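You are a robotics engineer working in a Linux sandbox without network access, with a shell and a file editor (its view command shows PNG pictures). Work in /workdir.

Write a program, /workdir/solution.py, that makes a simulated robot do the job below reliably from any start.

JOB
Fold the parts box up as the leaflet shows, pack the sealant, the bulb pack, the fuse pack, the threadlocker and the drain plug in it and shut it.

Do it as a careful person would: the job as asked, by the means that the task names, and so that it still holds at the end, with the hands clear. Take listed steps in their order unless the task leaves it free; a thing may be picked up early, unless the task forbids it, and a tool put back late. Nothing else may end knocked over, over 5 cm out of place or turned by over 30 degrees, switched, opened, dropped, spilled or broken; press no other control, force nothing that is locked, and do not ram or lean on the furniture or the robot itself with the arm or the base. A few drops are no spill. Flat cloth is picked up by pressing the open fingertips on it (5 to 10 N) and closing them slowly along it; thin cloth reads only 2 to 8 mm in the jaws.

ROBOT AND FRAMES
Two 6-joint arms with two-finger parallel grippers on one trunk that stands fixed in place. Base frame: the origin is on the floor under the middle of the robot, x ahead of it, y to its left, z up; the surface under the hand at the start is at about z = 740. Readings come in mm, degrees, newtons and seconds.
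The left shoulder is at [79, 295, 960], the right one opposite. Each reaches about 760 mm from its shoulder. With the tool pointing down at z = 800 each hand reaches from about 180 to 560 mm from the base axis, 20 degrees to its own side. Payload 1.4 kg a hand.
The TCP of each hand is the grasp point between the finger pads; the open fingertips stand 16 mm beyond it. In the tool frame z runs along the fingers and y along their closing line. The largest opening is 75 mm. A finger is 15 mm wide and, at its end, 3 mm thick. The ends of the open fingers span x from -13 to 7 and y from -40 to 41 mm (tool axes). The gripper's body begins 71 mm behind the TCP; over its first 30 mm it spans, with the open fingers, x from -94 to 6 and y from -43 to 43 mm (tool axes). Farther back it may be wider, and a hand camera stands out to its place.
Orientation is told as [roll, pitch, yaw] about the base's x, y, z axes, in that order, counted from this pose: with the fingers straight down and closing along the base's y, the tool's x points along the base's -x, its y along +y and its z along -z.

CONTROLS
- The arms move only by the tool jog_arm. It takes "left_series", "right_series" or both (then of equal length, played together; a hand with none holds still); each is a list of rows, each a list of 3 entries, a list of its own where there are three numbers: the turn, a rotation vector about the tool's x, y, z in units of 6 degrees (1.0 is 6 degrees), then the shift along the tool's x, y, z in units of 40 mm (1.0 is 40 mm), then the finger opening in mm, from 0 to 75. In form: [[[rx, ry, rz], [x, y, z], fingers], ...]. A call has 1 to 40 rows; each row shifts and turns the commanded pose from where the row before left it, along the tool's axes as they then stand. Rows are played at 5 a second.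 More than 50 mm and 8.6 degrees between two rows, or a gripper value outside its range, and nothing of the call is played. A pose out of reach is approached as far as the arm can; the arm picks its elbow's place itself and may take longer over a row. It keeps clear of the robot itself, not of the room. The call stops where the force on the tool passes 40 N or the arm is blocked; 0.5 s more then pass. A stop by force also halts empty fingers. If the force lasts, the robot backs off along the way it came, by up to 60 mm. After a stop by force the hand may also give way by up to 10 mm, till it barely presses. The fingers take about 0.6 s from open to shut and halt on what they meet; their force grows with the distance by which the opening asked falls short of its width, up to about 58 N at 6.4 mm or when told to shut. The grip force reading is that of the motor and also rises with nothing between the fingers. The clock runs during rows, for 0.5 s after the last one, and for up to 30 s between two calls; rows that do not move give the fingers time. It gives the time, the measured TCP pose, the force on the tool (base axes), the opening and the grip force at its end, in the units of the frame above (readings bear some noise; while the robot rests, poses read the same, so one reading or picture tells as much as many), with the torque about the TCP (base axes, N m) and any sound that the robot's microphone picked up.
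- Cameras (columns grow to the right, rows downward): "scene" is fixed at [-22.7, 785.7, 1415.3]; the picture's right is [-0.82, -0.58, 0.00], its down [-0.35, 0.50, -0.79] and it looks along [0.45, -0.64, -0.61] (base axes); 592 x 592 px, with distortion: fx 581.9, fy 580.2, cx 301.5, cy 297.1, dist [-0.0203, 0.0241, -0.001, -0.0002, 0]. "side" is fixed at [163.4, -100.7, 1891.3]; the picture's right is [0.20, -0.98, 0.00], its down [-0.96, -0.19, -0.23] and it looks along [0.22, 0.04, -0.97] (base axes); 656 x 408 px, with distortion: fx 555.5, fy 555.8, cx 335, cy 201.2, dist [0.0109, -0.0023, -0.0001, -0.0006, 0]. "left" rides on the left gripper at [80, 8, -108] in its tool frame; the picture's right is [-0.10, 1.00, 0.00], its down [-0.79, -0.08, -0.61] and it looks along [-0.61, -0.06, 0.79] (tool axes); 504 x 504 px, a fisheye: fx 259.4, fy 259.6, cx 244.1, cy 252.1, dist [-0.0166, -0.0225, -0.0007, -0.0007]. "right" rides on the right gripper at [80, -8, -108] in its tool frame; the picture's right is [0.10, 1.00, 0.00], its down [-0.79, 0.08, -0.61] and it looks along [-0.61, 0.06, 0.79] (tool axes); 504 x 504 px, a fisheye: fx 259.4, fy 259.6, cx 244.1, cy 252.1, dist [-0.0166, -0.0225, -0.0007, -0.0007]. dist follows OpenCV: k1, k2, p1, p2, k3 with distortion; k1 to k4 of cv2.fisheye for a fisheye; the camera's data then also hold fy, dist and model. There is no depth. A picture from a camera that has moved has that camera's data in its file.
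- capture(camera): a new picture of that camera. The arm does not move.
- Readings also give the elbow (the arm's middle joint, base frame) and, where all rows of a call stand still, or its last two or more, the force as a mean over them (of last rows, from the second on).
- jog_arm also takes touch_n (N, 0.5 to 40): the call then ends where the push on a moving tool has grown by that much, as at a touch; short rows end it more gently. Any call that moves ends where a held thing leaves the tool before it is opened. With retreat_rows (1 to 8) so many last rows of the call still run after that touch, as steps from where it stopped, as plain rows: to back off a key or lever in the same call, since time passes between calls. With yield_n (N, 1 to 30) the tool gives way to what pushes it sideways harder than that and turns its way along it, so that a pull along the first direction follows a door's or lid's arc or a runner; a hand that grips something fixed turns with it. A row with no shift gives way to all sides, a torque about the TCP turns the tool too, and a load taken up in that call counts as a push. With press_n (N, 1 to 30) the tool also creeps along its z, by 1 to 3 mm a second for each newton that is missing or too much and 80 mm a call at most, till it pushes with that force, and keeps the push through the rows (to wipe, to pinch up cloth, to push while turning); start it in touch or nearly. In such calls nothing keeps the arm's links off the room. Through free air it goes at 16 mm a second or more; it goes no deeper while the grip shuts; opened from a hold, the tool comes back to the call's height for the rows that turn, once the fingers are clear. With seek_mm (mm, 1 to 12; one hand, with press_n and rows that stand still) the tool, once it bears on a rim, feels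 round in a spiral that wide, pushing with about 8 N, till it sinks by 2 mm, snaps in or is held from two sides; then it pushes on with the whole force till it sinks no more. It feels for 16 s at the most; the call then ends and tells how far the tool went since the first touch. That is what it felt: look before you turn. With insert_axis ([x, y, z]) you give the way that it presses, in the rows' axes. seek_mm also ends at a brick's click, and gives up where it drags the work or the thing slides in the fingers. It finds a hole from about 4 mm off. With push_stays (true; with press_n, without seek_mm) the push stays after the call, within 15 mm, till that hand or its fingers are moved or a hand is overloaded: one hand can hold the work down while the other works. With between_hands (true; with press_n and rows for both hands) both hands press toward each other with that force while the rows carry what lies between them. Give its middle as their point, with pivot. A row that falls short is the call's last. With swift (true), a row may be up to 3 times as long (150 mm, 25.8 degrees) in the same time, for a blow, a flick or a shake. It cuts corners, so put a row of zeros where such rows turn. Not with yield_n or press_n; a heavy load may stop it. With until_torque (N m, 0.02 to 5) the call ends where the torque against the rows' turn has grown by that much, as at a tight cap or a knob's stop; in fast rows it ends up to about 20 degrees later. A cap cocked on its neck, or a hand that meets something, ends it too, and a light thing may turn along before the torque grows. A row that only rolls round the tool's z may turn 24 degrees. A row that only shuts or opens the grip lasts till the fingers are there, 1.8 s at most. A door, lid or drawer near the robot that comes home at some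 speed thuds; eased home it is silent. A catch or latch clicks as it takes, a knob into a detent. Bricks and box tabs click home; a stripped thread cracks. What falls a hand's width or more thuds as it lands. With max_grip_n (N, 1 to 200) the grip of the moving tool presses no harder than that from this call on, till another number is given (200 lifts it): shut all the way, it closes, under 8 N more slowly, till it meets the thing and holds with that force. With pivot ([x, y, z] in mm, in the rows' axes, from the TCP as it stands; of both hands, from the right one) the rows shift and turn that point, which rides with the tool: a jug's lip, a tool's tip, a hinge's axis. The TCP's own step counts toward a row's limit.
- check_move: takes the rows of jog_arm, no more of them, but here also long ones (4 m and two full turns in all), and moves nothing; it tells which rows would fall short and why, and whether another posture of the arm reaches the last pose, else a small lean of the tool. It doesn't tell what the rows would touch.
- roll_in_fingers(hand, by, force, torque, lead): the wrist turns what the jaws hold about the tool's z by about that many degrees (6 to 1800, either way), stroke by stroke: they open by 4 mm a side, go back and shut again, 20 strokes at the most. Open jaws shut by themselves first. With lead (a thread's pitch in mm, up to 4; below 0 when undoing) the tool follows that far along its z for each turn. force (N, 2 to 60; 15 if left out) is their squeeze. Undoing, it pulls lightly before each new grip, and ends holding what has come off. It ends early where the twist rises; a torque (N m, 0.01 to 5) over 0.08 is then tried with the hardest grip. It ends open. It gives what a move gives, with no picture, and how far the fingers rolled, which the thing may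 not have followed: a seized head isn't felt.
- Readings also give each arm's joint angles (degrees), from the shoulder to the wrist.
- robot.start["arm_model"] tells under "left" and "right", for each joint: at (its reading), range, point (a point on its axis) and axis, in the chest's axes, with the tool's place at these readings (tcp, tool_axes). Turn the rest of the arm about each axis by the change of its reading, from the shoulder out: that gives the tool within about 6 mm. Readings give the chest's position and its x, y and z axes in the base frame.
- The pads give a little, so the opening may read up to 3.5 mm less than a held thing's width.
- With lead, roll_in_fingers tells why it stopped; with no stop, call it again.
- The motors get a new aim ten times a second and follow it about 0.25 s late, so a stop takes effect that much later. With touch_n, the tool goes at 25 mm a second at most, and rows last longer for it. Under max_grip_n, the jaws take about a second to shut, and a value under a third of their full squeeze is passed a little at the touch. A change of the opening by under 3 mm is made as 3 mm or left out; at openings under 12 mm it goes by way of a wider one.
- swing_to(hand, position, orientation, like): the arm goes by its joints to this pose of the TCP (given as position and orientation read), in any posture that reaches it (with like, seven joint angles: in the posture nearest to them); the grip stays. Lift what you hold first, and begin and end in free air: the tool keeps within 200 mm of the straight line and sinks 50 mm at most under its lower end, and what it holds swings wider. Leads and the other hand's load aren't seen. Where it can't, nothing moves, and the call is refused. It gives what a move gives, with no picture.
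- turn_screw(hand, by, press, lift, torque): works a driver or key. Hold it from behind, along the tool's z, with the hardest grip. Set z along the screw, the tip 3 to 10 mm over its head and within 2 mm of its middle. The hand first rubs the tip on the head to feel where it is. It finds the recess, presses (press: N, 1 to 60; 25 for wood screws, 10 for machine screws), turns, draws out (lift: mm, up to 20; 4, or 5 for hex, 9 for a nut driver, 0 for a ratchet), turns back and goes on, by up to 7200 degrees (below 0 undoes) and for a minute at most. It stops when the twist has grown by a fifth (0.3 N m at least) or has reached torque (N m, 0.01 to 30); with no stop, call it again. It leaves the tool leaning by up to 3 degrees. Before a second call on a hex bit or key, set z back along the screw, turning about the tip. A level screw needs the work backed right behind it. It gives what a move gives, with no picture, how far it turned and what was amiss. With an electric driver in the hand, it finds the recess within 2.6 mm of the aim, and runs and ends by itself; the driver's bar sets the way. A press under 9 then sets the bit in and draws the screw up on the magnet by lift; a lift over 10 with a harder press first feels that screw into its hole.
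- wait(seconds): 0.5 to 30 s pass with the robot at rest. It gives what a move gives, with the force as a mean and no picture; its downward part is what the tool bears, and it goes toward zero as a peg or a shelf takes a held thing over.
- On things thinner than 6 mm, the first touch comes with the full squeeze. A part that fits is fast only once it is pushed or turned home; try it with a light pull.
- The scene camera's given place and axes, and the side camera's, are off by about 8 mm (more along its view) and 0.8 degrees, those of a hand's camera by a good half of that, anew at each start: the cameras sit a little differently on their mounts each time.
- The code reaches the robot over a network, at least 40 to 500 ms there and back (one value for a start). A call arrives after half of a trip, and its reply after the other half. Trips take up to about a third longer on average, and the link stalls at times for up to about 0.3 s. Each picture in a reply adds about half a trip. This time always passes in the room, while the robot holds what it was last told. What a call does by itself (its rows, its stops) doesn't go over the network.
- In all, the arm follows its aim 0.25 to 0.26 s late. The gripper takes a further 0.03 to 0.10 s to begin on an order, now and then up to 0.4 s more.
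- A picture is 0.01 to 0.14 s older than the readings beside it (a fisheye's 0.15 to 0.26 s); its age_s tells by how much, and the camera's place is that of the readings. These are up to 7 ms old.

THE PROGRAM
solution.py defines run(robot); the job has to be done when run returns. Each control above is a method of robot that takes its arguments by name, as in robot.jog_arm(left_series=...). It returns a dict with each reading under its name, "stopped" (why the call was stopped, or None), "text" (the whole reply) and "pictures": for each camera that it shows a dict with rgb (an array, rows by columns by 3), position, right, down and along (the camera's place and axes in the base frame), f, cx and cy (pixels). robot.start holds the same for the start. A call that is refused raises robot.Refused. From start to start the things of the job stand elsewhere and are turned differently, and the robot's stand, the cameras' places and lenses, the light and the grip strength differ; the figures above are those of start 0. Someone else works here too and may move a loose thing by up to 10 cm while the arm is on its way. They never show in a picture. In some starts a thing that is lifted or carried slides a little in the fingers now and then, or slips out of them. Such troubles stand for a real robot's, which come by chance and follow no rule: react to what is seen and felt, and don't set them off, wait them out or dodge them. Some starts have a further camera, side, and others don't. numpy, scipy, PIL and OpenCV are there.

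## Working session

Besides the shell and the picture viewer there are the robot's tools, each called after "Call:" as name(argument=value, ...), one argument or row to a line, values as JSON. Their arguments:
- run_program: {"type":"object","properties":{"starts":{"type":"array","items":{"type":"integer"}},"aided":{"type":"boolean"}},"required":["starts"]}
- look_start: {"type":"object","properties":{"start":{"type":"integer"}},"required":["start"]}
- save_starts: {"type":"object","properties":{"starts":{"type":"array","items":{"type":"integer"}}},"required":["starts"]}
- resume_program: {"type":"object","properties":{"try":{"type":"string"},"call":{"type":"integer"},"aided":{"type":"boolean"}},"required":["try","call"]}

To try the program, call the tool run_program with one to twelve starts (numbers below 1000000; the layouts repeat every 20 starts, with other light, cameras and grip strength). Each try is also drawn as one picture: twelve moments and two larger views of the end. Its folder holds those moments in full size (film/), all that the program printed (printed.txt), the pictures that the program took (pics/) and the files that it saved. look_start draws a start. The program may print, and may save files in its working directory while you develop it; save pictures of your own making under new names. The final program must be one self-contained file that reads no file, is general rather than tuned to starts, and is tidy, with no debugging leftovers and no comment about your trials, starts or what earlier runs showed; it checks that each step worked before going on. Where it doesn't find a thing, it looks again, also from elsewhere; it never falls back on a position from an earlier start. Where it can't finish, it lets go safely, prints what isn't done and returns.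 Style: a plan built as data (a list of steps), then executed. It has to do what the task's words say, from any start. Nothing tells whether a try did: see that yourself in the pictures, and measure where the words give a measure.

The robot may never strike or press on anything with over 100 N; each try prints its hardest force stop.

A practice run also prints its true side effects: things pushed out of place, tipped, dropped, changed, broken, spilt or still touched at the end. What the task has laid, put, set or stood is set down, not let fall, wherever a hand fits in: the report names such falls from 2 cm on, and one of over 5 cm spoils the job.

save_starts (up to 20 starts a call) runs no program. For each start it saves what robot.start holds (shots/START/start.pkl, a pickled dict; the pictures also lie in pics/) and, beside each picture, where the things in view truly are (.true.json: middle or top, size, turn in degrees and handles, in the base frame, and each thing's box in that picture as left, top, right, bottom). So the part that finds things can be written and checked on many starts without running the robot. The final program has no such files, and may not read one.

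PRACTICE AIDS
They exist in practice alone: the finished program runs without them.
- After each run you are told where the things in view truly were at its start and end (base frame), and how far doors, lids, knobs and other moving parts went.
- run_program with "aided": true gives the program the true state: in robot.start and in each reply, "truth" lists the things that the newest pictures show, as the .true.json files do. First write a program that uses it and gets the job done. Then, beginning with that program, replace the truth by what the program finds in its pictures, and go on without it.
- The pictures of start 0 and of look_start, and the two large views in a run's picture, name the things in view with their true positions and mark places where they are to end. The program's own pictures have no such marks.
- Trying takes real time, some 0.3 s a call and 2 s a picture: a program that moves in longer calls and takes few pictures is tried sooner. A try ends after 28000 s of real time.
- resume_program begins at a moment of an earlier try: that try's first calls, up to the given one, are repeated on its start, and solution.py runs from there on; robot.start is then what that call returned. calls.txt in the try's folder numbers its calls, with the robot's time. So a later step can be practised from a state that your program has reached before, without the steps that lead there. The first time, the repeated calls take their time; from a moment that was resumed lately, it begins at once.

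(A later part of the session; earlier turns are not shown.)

Call:
run_program(
  starts=[20,35,37,40,46,58],
  aided=true,
)

```text
start 20: the program ran to its end; ended at 1444 s after 677 calls; force stops 0; side effects: none; picture: runs/098_start20/film.png
truly, at the start (base frame, mm): parts box middle [379.0, 64.0, 741.0], turned 3.0 degrees; sealant middle [486.0, -310.0, 751.0], turned 105.0 degrees; parts box inside top [379.0, 66.0, 743.0], turned 3.0 degrees; bulb pack middle [421.0, -202.0, 751.0], turned 12.0 degrees; fuse pack middle [570.0, -216.0, 749.0], turned -45.0 degrees; threadlocker middle [594.0, 478.0, 750.0], turned -70.0 degrees; drain plug middle [497.0, 384.0, 751.0], turned 11.0 degrees; parts box wall top middle [387.0, -74.0, 741.0], turned to -0.0 degrees (shut 90.0, open 0.0); parts box inner wall middle [388.0, -103.0, 741.0], turned to -0.0 degrees (shut 90.0, open 0.0); parts box left front ear middle [257.0, -50.0, 741.0], turned to -0.0 degrees (shut 90.0, open 0.0); parts box front wall middle [385.0, -44.0, 741.0], turned to -0.0 degrees (shut 90.0, open 0.0); parts box left side middle [251.0, 57.0, 741.0], turned to 0.0 degrees (shut 90.0, open 0.0); parts box lid flap middle [362.0, 373.0, 741.0], turned to 0.0 degrees (shut 90.0, open 0.0); parts box right front ear middle [513.0, -36.0, 741.0], turned to -0.0 degrees (shut 90.0, open 0.0); parts box right side middle [507.0, 71.0, 741.0], turned to 0.0 degrees (shut 90.0, open 0.0); parts box left back ear middle [245.0, 164.0, 741.0], turned to 0.0 degrees (shut 90.0, open 0.0)
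truly, at the end (base frame, mm): parts box middle [375.0, -39.0, 741.0], turned 0.0 degrees; sealant middle [361.0, 15.0, 754.0], turned 180.0 degrees; parts box inside top [375.0, -37.0, 743.0], turned 0.0 degrees; bulb pack middle [377.0, -59.0, 754.0], turned 90.0 degrees; fuse pack middle [326.0, -59.0, 752.0], turned 0.0 degrees; threadlocker middle [428.0, -54.0, 753.0], turned -90.0 degrees; drain plug middle [330.0, -25.0, 753.0], turned -12.0 degrees; parts box wall top middle [374.0, -117.0, 795.0], turned to 89.4 degrees (shut 90.0, open 0.0); parts box front wall middle [374.0, -121.0, 768.0], turned to 89.5 degrees (shut 90.0, open 0.0); parts box left front ear middle [302.0, -117.0, 768.0], turned to 89.6 degrees (shut 90.0, open 0.0); parts box inner wall middle [374.0, -114.0, 769.0], turned to 89.8 degrees (shut 90.0, open 0.0); parts box lid flap middle [374.0, -109.0, 772.0], turned to 87.3 degrees (shut 90.0, open 0.0); parts box right front ear middle [446.0, -118.0, 768.0], turned to 89.6 degrees (shut 90.0, open 0.0); parts box lid middle [375.0, -32.0, 794.0], turned to 92.4 degrees (shut 90.0, open 0.0); parts box back wall middle [375.0, 44.0, 768.0], turned to 87.6 degrees (shut 90.0, open 0.0); parts box left back ear middle [303.0, 40.0, 768.0], turned to 89.5 degrees (shut 90.0, open 0.0)
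truly, parts that move: parts box wall top turns from 90 (shut) to 0 (open) degrees: -0 at the start, -0 to 98.1 on the way, 89.4 at the end; parts box inner wall turns from 90 (shut) to 0 (open) degrees: -0 at the start, -0 to 109.4 on the way, 89.8 at the end; parts box left front ear turns from 90 (shut) to 0 (open) degrees: -0 at the start, -68.1 to 151.1 on the way, 89.6 at the end; parts box front wall turns from 90 (shut) to 0 (open) degrees: -0 at the start, -0.5 to 90.5 on the way, 89.5 at the end; parts box left side turns from 90 (shut) to 0 (open) degrees: 0 at the start, 0 to 158.9 on the way, 90 at the end; parts box lid flap turns from 90 (shut) to 0 (open) degrees: 0 at the start, 0 to 112.8 on the way, 87.3 at the end; parts box right front ear turns from 90 (shut) to 0 (open) degrees: -0 at the start, -70.2 to 151.7 on the way, 89.6 at the end; parts box right side turns from 90 (shut) to 0 (open) degrees: 0 at the start, 0 to 159.2 on the way, 90.8 at the end
fails [1, 1] left [] t 1444

start 35: the program ran to its end; ended at 1134 s after 542 calls; force stops 0; side effects: none; picture: runs/098_start35/film.png
truly, at the start (base frame, mm): parts box middle [373.0, -148.0, 741.0], turned -14.0 degrees; sealant middle [467.0, -458.0, 751.0], turned 56.0 degrees; parts box inside top [373.0, -147.0, 743.0], turned -14.0 degrees; bulb pack middle [693.0, -339.0, 751.0], turned -76.0 degrees; fuse pack middle [293.0, -442.0, 749.0], turned -126.0 degrees; threadlocker middle [496.0, 308.0, 750.0], turned -16.0 degrees; drain plug middle [257.0, 165.0, 751.0], turned 86.0 degrees; parts box left back ear middle [274.0, -14.0, 741.0], turned to 0.0 degrees (shut 90.0, open 0.0); parts box left lid wing middle [309.0, 88.0, 741.0], turned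 to 0.0 degrees (shut 90.0, open 0.0); parts box inner wall middle [334.0, -311.0, 741.0], turned to -0.0 degrees (shut 90.0, open 0.0); parts box wall top middle [341.0, -283.0, 741.0], turned to -0.0 degrees (shut 90.0, open 0.0); parts box front wall middle [348.0, -253.0, 741.0], turned to -0.0 degrees (shut 90.0, open 0.0); parts box lid middle [423.0, 57.0, 741.0], turned to 0.0 degrees (shut 90.0, open 0.0); parts box back wall middle [398.0, -43.0, 741.0], turned to -0.0 degrees (shut 90.0, open 0.0); parts box right front ear middle [472.0, -283.0, 741.0], turned to -0.0 degrees (shut 90.0, open 0.0); parts box left side middle [248.0, -118.0, 741.0], turned to 0.0 degrees (shut 90.0, open 0.0)
truly, at the end (base frame, mm): parts box middle [373.0, -44.0, 741.0], turned -1.0 degrees; parts box inside top [373.0, -42.0, 743.0], turned -1.0 degrees; bulb pack middle [379.0, -61.0, 754.0], turned 90.0 degrees; fuse pack middle [326.0, -64.0, 752.0], turned 180.0 degrees; threadlocker middle [427.0, -58.0, 753.0], turned -89.0 degrees; drain plug middle [326.0, -22.0, 754.0], turned 88.0 degrees; parts box wall top middle [371.0, -122.0, 795.0], turned to 89.2 degrees (shut 90.0, open 0.0); parts box front wall middle [371.0, -126.0, 768.0], turned to 89.5 degrees (shut 90.0, open 0.0); parts box left front ear middle [299.0, -121.0, 768.0], turned to 89.6 degrees (shut 90.0, open 0.0); parts box inner wall middle [371.0, -118.0, 769.0], turned to 90.0 degrees (shut 90.0, open 0.0); parts box lid flap middle [372.0, -114.0, 773.0], turned to 87.5 degrees (shut 90.0, open 0.0); parts box right front ear middle [443.0, -123.0, 768.0], turned to 89.6 degrees (shut 90.0, open 0.0); parts box lid middle [373.0, -37.0, 795.0], turned to 92.2 degrees (shut 90.0, open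 0.0); parts box left lid wing middle [277.0, -39.0, 774.0], turned to 94.3 degrees (shut 90.0, open 0.0); parts box back wall middle [374.0, 39.0, 768.0], turned to 87.6 degrees (shut 90.0, open 0.0); parts box left side middle [271.0, -42.0, 768.0], turned to 90.0 degrees (shut 90.0, open 0.0)
truly, parts that move: parts box left back ear turns from 90 (shut) to 0 (open) degrees: 0 at the start, -70.6 to 155.5 on the way, 86.2 at the end; parts box left lid wing turns from 90 (shut) to 0 (open) degrees: 0 at the start, 0 to 172 on the way, 94.3 at the end; parts box inner wall turns from 90 (shut) to 0 (open) degrees: -0 at the start, -0 to 110.3 on the way, 90 at the end; parts box wall top turns from 90 (shut) to 0 (open) degrees: -0 at the start, -0.4 to 98 on the way, 89.2 at the end; parts box front wall turns from 90 (shut) to 0 (open) degrees: -0 at the start, -0 to 90.5 on the way, 89.5 at the end; parts box lid turns from 90 (shut) to 0 (open) degrees: 0 at the start, -0.4 to 92.2 on the way, 92.2 at the end; parts box back wall turns from 90 (shut) to 0 (open) degrees: -0 at the start, -1.2 to 87.6 on the way, 87.6 at the end; parts box right front ear turns from 90 (shut) to 0 (open) degrees: -0 at the start, -69.4 to 151.2 on the way, 89.6 at the end
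fails [] left [] t 1134

start 37: the program ran to its end; ended at 1337 s after 624 calls; force stops 0; side effects: none; picture: runs/098_start37/film.png
truly, at the start (base frame, mm): parts box middle [295.0, -48.0, 741.0], turned -8.0 degrees; sealant middle [353.0, -336.0, 751.0], turned -135.0 degrees; parts box inside top [296.0, -46.0, 743.0], turned -8.0 degrees; bulb pack middle [533.0, -303.0, 751.0], turned -48.0 degrees; fuse pack middle [357.0, -486.0, 749.0], turned 144.0 degrees; threadlocker middle [535.0, 301.0, 750.0], turned -25.0 degrees; drain plug middle [369.0, 314.0, 751.0], turned 178.0 degrees; parts box back wall middle [311.0, 59.0, 741.0], turned to -0.0 degrees (shut 90.0, open 0.0); parts box inner wall middle [271.0, -214.0, 741.0], turned to -0.0 degrees (shut 90.0, open 0.0); parts box wall top middle [275.0, -185.0, 741.0], turned to -0.0 degrees (shut 90.0, open 0.0); parts box left back ear middle [184.0, 77.0, 741.0], turned to 0.0 degrees (shut 90.0, open 0.0); parts box front wall middle [280.0, -155.0, 741.0], turned to -0.0 degrees (shut 90.0, open 0.0); parts box left side middle [168.0, -29.0, 741.0], turned to 0.0 degrees (shut 90.0, open 0.0); parts box right front ear middle [406.0, -173.0, 741.0], turned to -0.0 degrees (shut 90.0, open 0.0); parts box lid middle [326.0, 161.0, 741.0], turned to 0.0 degrees (shut 90.0, open 0.0); parts box left lid wing middle [210.0, 181.0, 741.0], turned to 0.0 degrees (shut 90.0, open 0.0)
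truly, at the end (base frame, mm): parts box middle [365.0, -37.0, 741.0], turned 0.0 degrees; sealant middle [353.0, 18.0, 754.0], turned -178.0 degrees; parts box inside top [365.0, -35.0, 743.0], turned 0.0 degrees; fuse pack middle [316.0, -55.0, 752.0], turned -180.0 degrees; threadlocker middle [419.0, -49.0, 753.0], turned -90.0 degrees; parts box wall top middle [366.0, -115.0, 795.0], turned to 88.1 degrees (shut 90.0, open 0.0); parts box front wall middle [366.0, -119.0, 768.0], turned to 89.5 degrees (shut 90.0, open 0.0); parts box left front ear middle [294.0, -115.0, 768.0], turned to 89.6 degrees (shut 90.0, open 0.0); parts box inner wall middle [366.0, -112.0, 769.0], turned to 91.2 degrees (shut 90.0, open 0.0); parts box lid flap middle [366.0, -107.0, 773.0], turned to 87.4 degrees (shut 90.0, open 0.0); parts box right front ear middle [438.0, -115.0, 768.0], turned to 89.6 degrees (shut 90.0, open 0.0); parts box back wall middle [365.0, 46.0, 768.0], turned to 87.6 degrees (shut 90.0, open 0.0); parts box left back ear middle [293.0, 41.0, 768.0], turned to 89.5 degrees (shut 90.0, open 0.0); parts box lid middle [365.0, -30.0, 795.0], turned to 92.3 degrees (shut 90.0, open 0.0); parts box left lid wing middle [270.0, -33.0, 774.0], turned to 95.3 degrees (shut 90.0, open 0.0); parts box left side middle [264.0, -37.0, 768.0], turned to 90.4 degrees (shut 90.0, open 0.0)
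truly, parts that move: parts box back wall turns from 90 (shut) to 0 (open) degrees: -0 at the start, -1.5 to 87.6 on the way, 87.6 at the end; parts box inner wall turns from 90 (shut) to 0 (open) degrees: -0 at the start, -0 to 102.7 on the way, 91.2 at the end; parts box wall top turns from 90 (shut) to 0 (open) degrees: -0 at the start, -0.3 to 98.3 on the way, 88.1 at the end; parts box left back ear turns from 90 (shut) to 0 (open) degrees: 0 at the start, -72.8 to 155.5 on the way, 89.5 at the end; parts box front wall turns from 90 (shut) to 0 (open) degrees: -0 at the start, -0 to 90.5 on the way, 89.5 at the end; parts box left side turns from 90 (shut) to 0 (open) degrees: 0 at the start, 0 to 159.1 on the way, 90.4 at the end; parts box right front ear turns from 90 (shut) to 0 (open) degrees: -0 at the start, -70.1 to 151.2 on the way, 89.6 at the end; parts box lid turns from 90 (shut) to 0 (open) degrees: 0 at the start, -0.4 to 92.3 on the way, 92.3 at the end
fails [3] left [] t 1336

start 40: the program ran to its end; ended at 1442 s after 685 calls; force stops 0; side effects: none; picture: runs/098_start40/film.png
truly, at the start (base frame, mm): parts box middle [379.0, 64.0, 741.0], turned 3.0 degrees; sealant middle [486.0, -311.0, 751.0], turned 105.0 degrees; parts box inside top [379.0, 66.0, 743.0], turned 3.0 degrees; bulb pack middle [421.0, -202.0, 751.0], turned 12.0 degrees; fuse pack middle [570.0, -217.0, 749.0], turned -45.0 degrees; threadlocker middle [595.0, 478.0, 750.0], turned -70.0 degrees; drain plug middle [497.0, 384.0, 751.0], turned 11.0 degrees; parts box back wall middle [373.0, 172.0, 741.0], turned to -0.0 degrees (shut 90.0, open 0.0); parts box lid middle [367.0, 275.0, 741.0], turned to 0.0 degrees (shut 90.0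, open 0.0); parts box left back ear middle [245.0, 164.0, 741.0], turned to 0.0 degrees (shut 90.0, open 0.0); parts box left lid wing middle [250.0, 272.0, 741.0], turned to 0.0 degrees (shut 90.0, open 0.0); parts box inner wall middle [388.0, -103.0, 741.0], turned to -0.0 degrees (shut 90.0, open 0.0); parts box right back ear middle [501.0, 179.0, 741.0], turned to 0.0 degrees (shut 90.0, open 0.0); parts box left front ear middle [257.0, -50.0, 741.0], turned to -0.0 degrees (shut 90.0, open 0.0); parts box wall top middle [387.0, -74.0, 741.0], turned to -0.0 degrees (shut 90.0, open 0.0); parts box left side middle [251.0, 57.0, 741.0], turned to 0.0 degrees (shut 90.0, open 0.0)
truly, at the end (base frame, mm): parts box middle [380.0, -38.0, 741.0], turned 1.0 degrees; sealant middle [367.0, 17.0, 754.0], turned -179.0 degrees; parts box inside top [380.0, -36.0, 743.0], turned 1.0 degrees; bulb pack middle [385.0, -58.0, 754.0], turned 91.0 degrees; fuse pack middle [333.0, -58.0, 752.0], turned 1.0 degrees; threadlocker middle [434.0, -49.0, 753.0], turned -88.0 degrees; parts box wall top middle [382.0, -116.0, 795.0], turned to 88.6 degrees (shut 90.0, open 0.0); parts box left front ear middle [310.0, -118.0, 768.0], turned to 89.6 degrees (shut 90.0, open 0.0); parts box front wall middle [382.0, -120.0, 768.0], turned to 89.5 degrees (shut 90.0, open 0.0); parts box inner wall middle [382.0, -112.0, 769.0], turned to 90.6 degrees (shut 90.0, open 0.0); parts box lid flap middle [382.0, -108.0, 772.0], turned to 87.4 degrees (shut 90.0, open 0.0); parts box right front ear middle [454.0, -115.0, 768.0], turned to 89.6 degrees (shut 90.0, open 0.0); parts box lid middle [380.0, -31.0, 795.0], turned to 92.3 degrees (shut 90.0, open 0.0); parts box back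 wall middle [379.0, 45.0, 768.0], turned to 87.6 degrees (shut 90.0, open 0.0); parts box left back ear middle [307.0, 39.0, 768.0], turned to 89.5 degrees (shut 90.0, open 0.0); parts box left lid wing middle [285.0, -36.0, 774.0], turned to 94.9 degrees (shut 90.0, open 0.0)
truly, parts that move: parts box back wall turns from 90 (shut) to 0 (open) degrees: -0 at the start, -1 to 87.6 on the way, 87.6 at the end; parts box lid turns from 90 (shut) to 0 (open) degrees: 0 at the start, -0.4 to 92.3 on the way, 92.3 at the end; parts box left back ear turns from 90 (shut) to 0 (open) degrees: 0 at the start, -72.8 to 154.6 on the way, 89.5 at the end; parts box left lid wing turns from 90 (shut) to 0 (open) degrees: 0 at the start, 0 to 172 on the way, 94.9 at the end; parts box inner wall turns from 90 (shut) to 0 (open) degrees: -0 at the start, -0 to 109.2 on the way, 90.6 at the end; parts box right back ear turns from 90 (shut) to 0 (open) degrees: 0 at the start, -72.9 to 156.3 on the way, 89.3 at the end; parts box left front ear turns from 90 (shut) to 0 (open) degrees: -0 at the start, -68.8 to 151 on the way, 89.6 at the end; parts box wall top turns from 90 (shut) to 0 (open) degrees: -0 at the start, -0 to 98 on the way, 88.6 at the end
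fails [3, 4, 24, 24] left [] t 1442

start 46: the program ran to its end; ended at 1475 s after 700 calls; force stops 0; side effects: none; picture: runs/098_start46/film.png
truly, at the start (base frame, mm): parts box middle [413.0, 35.0, 741.0], turned 34.0 degrees; sealant middle [361.0, -272.0, 751.0], turned -147.0 degrees; parts box inside top [412.0, 36.0, 743.0], turned 34.0 degrees; bulb pack middle [533.0, -184.0, 751.0], turned 60.0 degrees; fuse pack middle [615.0, -315.0, 749.0], turned -44.0 degrees; threadlocker middle [375.0, 461.0, 750.0], turned -85.0 degrees; drain plug middle [454.0, 446.0, 751.0], turned 142.0 degrees; parts box lid flap middle [237.0, 290.0, 741.0], turned to 0.0 degrees (shut 90.0, open 0.0); parts box right lid wing middle [388.0, 278.0, 741.0], turned to 0.0 degrees (shut 90.0, open 0.0); parts box left front ear middle [368.0, -126.0, 741.0], turned to -0.0 degrees (shut 90.0, open 0.0); parts box lid middle [293.0, 209.0, 741.0], turned to -0.0 degrees (shut 90.0, open 0.0); parts box right back ear middle [457.0, 196.0, 741.0], turned to 0.0 degrees (shut 90.0, open 0.0)
truly, at the end (base frame, mm): parts box middle [371.0, -66.0, 741.0], turned -6.0 degrees; sealant middle [364.0, -9.0, 754.0], turned 173.0 degrees; parts box inside top [371.0, -65.0, 743.0], turned -6.0 degrees; bulb pack middle [373.0, -85.0, 754.0], turned 84.0 degrees; fuse pack middle [321.0, -86.0, 752.0], turned -7.0 degrees; threadlocker middle [429.0, -48.0, 753.0], turned 84.0 degrees; drain plug middle [324.0, -45.0, 754.0], turned -23.0 degrees; parts box lid flap middle [400.0, 230.0, 761.0], turned to 63.0 degrees (shut 90.0, open 0.0); parts box wall top middle [363.0, -145.0, 795.0], turned to 90.0 degrees (shut 90.0, open 0.0);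 parts box left lid wing middle [298.0, 156.0, 762.0], turned to 96.7 degrees (shut 90.0, open 0.0); parts box front wall middle [363.0, -148.0, 768.0], turned to 89.5 degrees (shut 90.0, open 0.0); parts box inner wall middle [364.0, -141.0, 768.0], turned to 89.2 degrees (shut 90.0, open 0.0); parts box left front ear middle [292.0, -138.0, 768.0], turned to 89.6 degrees (shut 90.0, open 0.0); parts box lid middle [391.0, 144.0, 742.0], turned to -0.0 degrees (shut 90.0, open 0.0); parts box right lid wing middle [485.0, 138.0, 762.0], turned to 98.4 degrees (shut 90.0, open 0.0); parts box left side middle [270.0, -57.0, 768.0], turned to 90.0 degrees (shut 90.0, open 0.0)
truly, parts that move: parts box lid flap turns from 90 (shut) to 0 (open) degrees: 0 at the start, 0 to 117.4 on the way, 63 at the end; parts box right lid wing turns from 90 (shut) to 0 (open) degrees: 0 at the start, 0 to 172 on the way, 98.4 at the end; parts box left front ear turns from 90 (shut) to 0 (open) degrees: -0 at the start, -70 to 150.7 on the way, 89.6 at the end; parts box lid turns from 90 (shut) to 0 (open) degrees: -0 at the start, -0.2 to 2.4 on the way, -0 at the end; parts box right back ear turns from 90 (shut) to 0 (open) degrees: 0 at the start, -72.8 to 154.6 on the way, 85.3 at the end; parts box left lid wing turns from 90 (shut) to 0 (open) degrees: 0 at the start, 0 to 172 on the way, 96.7 at the end; parts box back wall turns from 90 (shut) to 0 (open) degrees: -0 at the start, -0.9 to 2.5 on the way, 0 at the end; parts box left back ear turns from 90 (shut) to 0 (open) degrees: 0 at the start, -73 to 157 on the way, 87.6 at the end
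fails [8, 21, 24, 25, 25, 25, 25, 25] left pack the drain plug t 1475

start 58: the program ran to its end; ended at 1371 s after 646 calls; force stops 1, the hardest at 40 N; side effects: none; picture: runs/098_start58/film.png
truly, at the start (base frame, mm): parts box middle [433.0, 39.0, 741.0], turned -176.0 degrees; sealant middle [579.0, -342.0, 751.0], turned 100.0 degrees; parts box inside top [433.0, 37.0, 743.0], turned -176.0 degrees; bulb pack middle [504.0, -471.0, 751.0], turned 134.0 degrees; fuse pack middle [667.0, -386.0, 749.0], turned 82.0 degrees; threadlocker middle [654.0, 346.0, 750.0], turned -84.0 degrees; drain plug middle [594.0, 447.0, 751.0], turned -119.0 degrees; parts box inner wall middle [422.0, 206.0, 741.0], turned to -0.0 degrees (shut 90.0, open 0.0); parts box lid flap middle [452.0, -271.0, 741.0], turned to 0.0 degrees (shut 90.0, open 0.0); parts box wall top middle [424.0, 176.0, 741.0], turned to -0.0 degrees (shut 90.0, open 0.0); parts box right lid wing middle [329.0, -183.0, 741.0], turned to 0.0 degrees (shut 90.0, open 0.0); parts box front wall middle [426.0, 147.0, 741.0], turned to -0.0 degrees (shut 90.0, open 0.0); parts box right front ear middle [298.0, 138.0, 741.0], turned to -0.0 degrees (shut 90.0, open 0.0)
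truly, at the end (base frame, mm): parts box middle [381.0, 39.0, 741.0], turned 179.0 degrees; sealant middle [367.0, -13.0, 754.0], turned 0.0 degrees; parts box inside top [381.0, 37.0, 743.0], turned 179.0 degrees; bulb pack middle [386.0, 64.0, 754.0], turned -90.0 degrees; fuse pack middle [335.0, 62.0, 752.0], turned 179.0 degrees; threadlocker middle [436.0, 44.0, 753.0], turned 89.0 degrees; drain plug middle [334.0, 18.0, 754.0], turned 120.0 degrees; parts box wall top middle [382.0, 117.0, 795.0], turned to 88.4 degrees (shut 90.0, open 0.0); parts box right front ear middle [310.0, 118.0, 768.0], turned to 89.6 degrees (shut 90.0, open 0.0); parts box front wall middle [382.0, 121.0, 768.0], turned to 89.5 degrees (shut 90.0, open 0.0); parts box inner wall middle [382.0, 113.0, 769.0], turned to 90.9 degrees (shut 90.0, open 0.0); parts box lid flap middle [382.0, 109.0, 773.0], turned to 87.5 degrees (shut 90.0, open 0.0); parts box left front ear middle [454.0, 116.0, 768.0], turned to 89.6 degrees (shut 90.0, open 0.0); parts box lid middle [381.0, 32.0, 795.0], turned to 92.2 degrees (shut 90.0, open 0.0); parts box back wall middle [379.0, -44.0, 768.0], turned to 87.6 degrees (shut 90.0, open 0.0); parts box right lid wing middle [285.0, 36.0, 774.0], turned to 94.1 degrees (shut 90.0, open 0.0)
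truly, parts that move: parts box inner wall turns from 90 (shut) to 0 (open) degrees: -0 at the start, -0 to 110.5 on the way, 90.9 at the end; parts box lid flap turns from 90 (shut) to 0 (open) degrees: 0 at the start, 0 to 115.9 on the way, 87.5 at the end; parts box wall top turns from 90 (shut) to 0 (open) degrees: -0 at the start, -0.3 to 97.7 on the way, 88.4 at the end; parts box right lid wing turns from 90 (shut) to 0 (open) degrees: 0 at the start, 0 to 172 on the way, 94.1 at the end; parts box front wall turns from 90 (shut) to 0 (open) degrees: -0 at the start, -0.1 to 90.5 on the way, 89.5 at the end; parts box right front ear turns from 90 (shut) to 0 (open) degrees: -0 at the start, -68.6 to 151.9 on the way, 89.6 at the end; parts box right side turns from 90 (shut) to 0 (open) degrees: 0 at the start, 0 to 158.9 on the way, 90 at the end; parts box left front ear turns from 90 (shut) to 0 (open) degrees: -0 at the start, -69 to 151.4 on the way, 89.6 at the end
fails [0, 3] left [] t 1371
```

```bash
cd /workdir; cat runs/098_start46/notes.txt | cut -c1-220 | tail -120; ls runs/098_start46
```

```text
[0] @0 t0 look round
  stand [624, 114] edge 240.0 station [374, -38] {'seal': [361, -272], 'bulb': [534, -183], 'fuse': [618, -314], 'thre': [372, 480], 'drai': [452, 453]}
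[1] @42 t99 make room and bring the blank near [412, 35] 35
  #45 seal 0.73 at [360, -274] e[-1, -2] 1
  #61 seal 0.78 at [368, -385] e[-1, -1] -0
  #63 bulb 0.50 at [533, -183] e[0, 1] 0
  #79 bulb 0.55 at [530, -386] e[1, -2] 1
[2] @93 t216 lift the inner wall [376, -40] 0
  #102 ok 90/0.94 e [-4, -3] IW24(22)
[3] @102 t240 lift the far side [378, -28] 0
  #110 ok 130/0.98 FS19(18)
[4] @110 t259 lift the far wing [380, -25] -1
  #119 ok 128/0.94 FWi16(16)~5
[5] @119 t281 lift the flap [379, -24] -1
  #127 ok 80/0.94 e [-5, 3] flap18(18)~4
[6] @127 t298 fold up the far side [374, -21] -1
     scores [46, 15]
  #145 ok 114/0.92 FS97(95) FFE-38(-38) FBE-39(-41)~3
[7] @145 t345 lift the near wing [379, -24] -1
  #155 ok 104/0.90 e [-4, 0] NWi15(17)~6
[8] @155 t368 lift the near side [375, -25] -1
  #158 ok 109/0.95 e [-3, 2]
  #164 ok 124/0.93 e [-4, 1] NS9(5)
  #166 ok 209/0.92 NS7(5)~3
  FAILED
[8] @166 t392 lift the near side [380, -24] -2
  #175 ok 119/0.91 e [-4, 1] NS25(21)~5
[9] @175 t408 fold up the near side [376, -24] -1
     scores [57, 26]
  #199 ok 122/0.93 NS96(95) NFE-38(-40) NBE-40(-41)
[10] @199 t462 turn in the far back ear [380, -25] -1
  #216 ok 174/0.98 FBE86(85)
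[11] @216 t506 turn in the near back ear [383, -27] -1
  #226 ok 220/0.97 NBE88(88)
[12] @226 t532 turn in the far front ear [380, -25] 0
  #243 ok 167/1.00 FFE87(86)
[13] @243 t583 turn in the near front ear [379, -24] 0
  #253 ok 194/0.94 NFE87(86)
[14] @253 t609 raise the front wall [379, -25] 0
  #265 ok 136/0.77 FW50(51) IW26(25)
[15] @265 t640 break the crease of the wall top [381, -25] 0
  #275 ok 134/0.93 FW51(51) IW28(29)
[16] @275 t655 roll the inner wall in [382, -25] 0
     scores [85, 41]
  #302 ok 186/0.80 FW90(90) IW180(179)
[17] @302 t692 press the tabs home [381, -25] 0
  #304 ok 114/0.91 e [-3, 2]
   SOUND 306 click, click
     scores [49, 33]
  #308 ok 120/0.89 e [-2, 1] FW90(90) IW180(179)
[18] @308 t705 fold up the near wing [380, -24] 0
  #312 ok 143/0.96 e [-2, 4]
  #329 ok 120/0.83 e [-1, -3] NWi97(97)
[19] @329 t745 fold up the far wing [379, -27] -1
  #344 ok 105/0.94 FWi99(98)
[20] @344 t769 fold up the flap [381, -24] -1
  #361 ok 140/0.97 flap61(64)
[21] @361 t799 pack the sealant [381, -26] -1
  #365 seal 0.79 at [368, -386] e[-1, -2] -0
   STOP 372 pick_and_place:1929 stopped in row 4 (right hand): the held thing left the tool; the commanded pose is now the measured one
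  ! While trying to pack the sealant: a move was cut short: stopped in row 4 (right hand): the held thing left the tool; the commanded pose is now the measured one.
  FAILED
[21] @374 t824 pack the sealant [381, -26] -1
  #390 seal 0.80 at [368, -387] e[-2, -3] 0
  #409 seal 0.62 at [372, 34] e[2, 5] 1
[22] @409 t889 pack the bulb pack [381, -23] -1
  #411 bulb 0.56 at [528, -386] e[-1, -2] 1
  #420 ok 147/0.90 e [-2, 3]
  #430 bulb 0.63 at [382, -38] e[-2, 6] -1
[23] @430 t921 pack the fuse pack [379, -22] 0
  #432 fuse 0.80 at [615, -317] e[0, -2] 1
  #451 fuse 0.56 at [336, -43] e[4, 0] 0
[24] @451 t953 pack the threadlocker [382, -24] -1
  #456 thre 0.57 at [367, 480] e[-6, 3] -0
   STOP 464 set_down:1942 stopped in row 17 (left hand): the held thing left the tool; the commanded pose is now the measured one
  ! While trying to pack the threadlocker: a move was cut short: stopped in row 17 (left hand): the held thing left the tool; the commanded pose is now the measured one.
  FAILED
[24] @466 t982 pack the threadlocker [382, -24] -1
  #476 thre 0.44 at [461, 315] e[-2, 4] 0
  #485 NO 48/0.46 e [3, 36]
  #487 NO 66/0.40 e [5, 51]
  #489 NO 115/0.53 e [2, 7]
  #501 thre 0.55 at [427, -70] e[0, -7] 0
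[25] @501 t1041 pack the drain plug [371, -69] -6
  #503 drai 0.86 at [450, 450] e[-4, 4] 0
  #522 drai 0.00 at [318, 6] e[-6, 51] 0
  #532 drai 0.26 MISSED [324, -45, 754]
  #538 drai 0.00 MISSED [324, -45, 754]
  #562 drai 0.09 MISSED [324, -45, 754]
  ! While trying to pack the drain plug: the drain plug is not to be seen.
  FAILED
[25] @564 t1176 pack the drain plug [371, -69] -5
  #567 drai 0.31 MISSED [324, -45, 754]
  #573 drai 0.00 MISSED [324, -45, 754]
  #595 drai 0.13 MISSED [324, -45, 754]
  ! While trying to pack the drain plug: the drain plug is not to be seen.
  FAILED
[25] @597 t1248 pack the drain plug [371, -69] -5
  #600 drai 0.26 MISSED [324, -45, 754]
  #606 drai 0.00 MISSED [324, -45, 754]
  #628 drai 0.03 MISSED [324, -45, 754]
  ! While trying to pack the drain plug: the drain plug is not to be seen.
  FAILED
[25] @630 t1321 pack the drain plug [371, -69] -5
  #633 drai 0.25 MISSED [324, -45, 754]
  #639 drai 0.00 MISSED [324, -45, 754]
  #661 drai 0.03 MISSED [324, -45, 754]
  ! While trying to pack the drain plug: the drain plug is not to be seen.
  FAILED
[25] @663 t1394 pack the drain plug [371, -69] -5
  #666 drai 0.27 MISSED [324, -45, 754]
  #672 drai 0.00 MISSED [324, -45, 754]
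  #694 drai 0.12 MISSED [324, -45, 754]
  ! While trying to pack the drain plug: the drain plug is not to be seen.
  FAILED
calls.txt
film
film.png
log2.pkl
notes.txt
pics
printed.txt
solution.py
states.pkl
```

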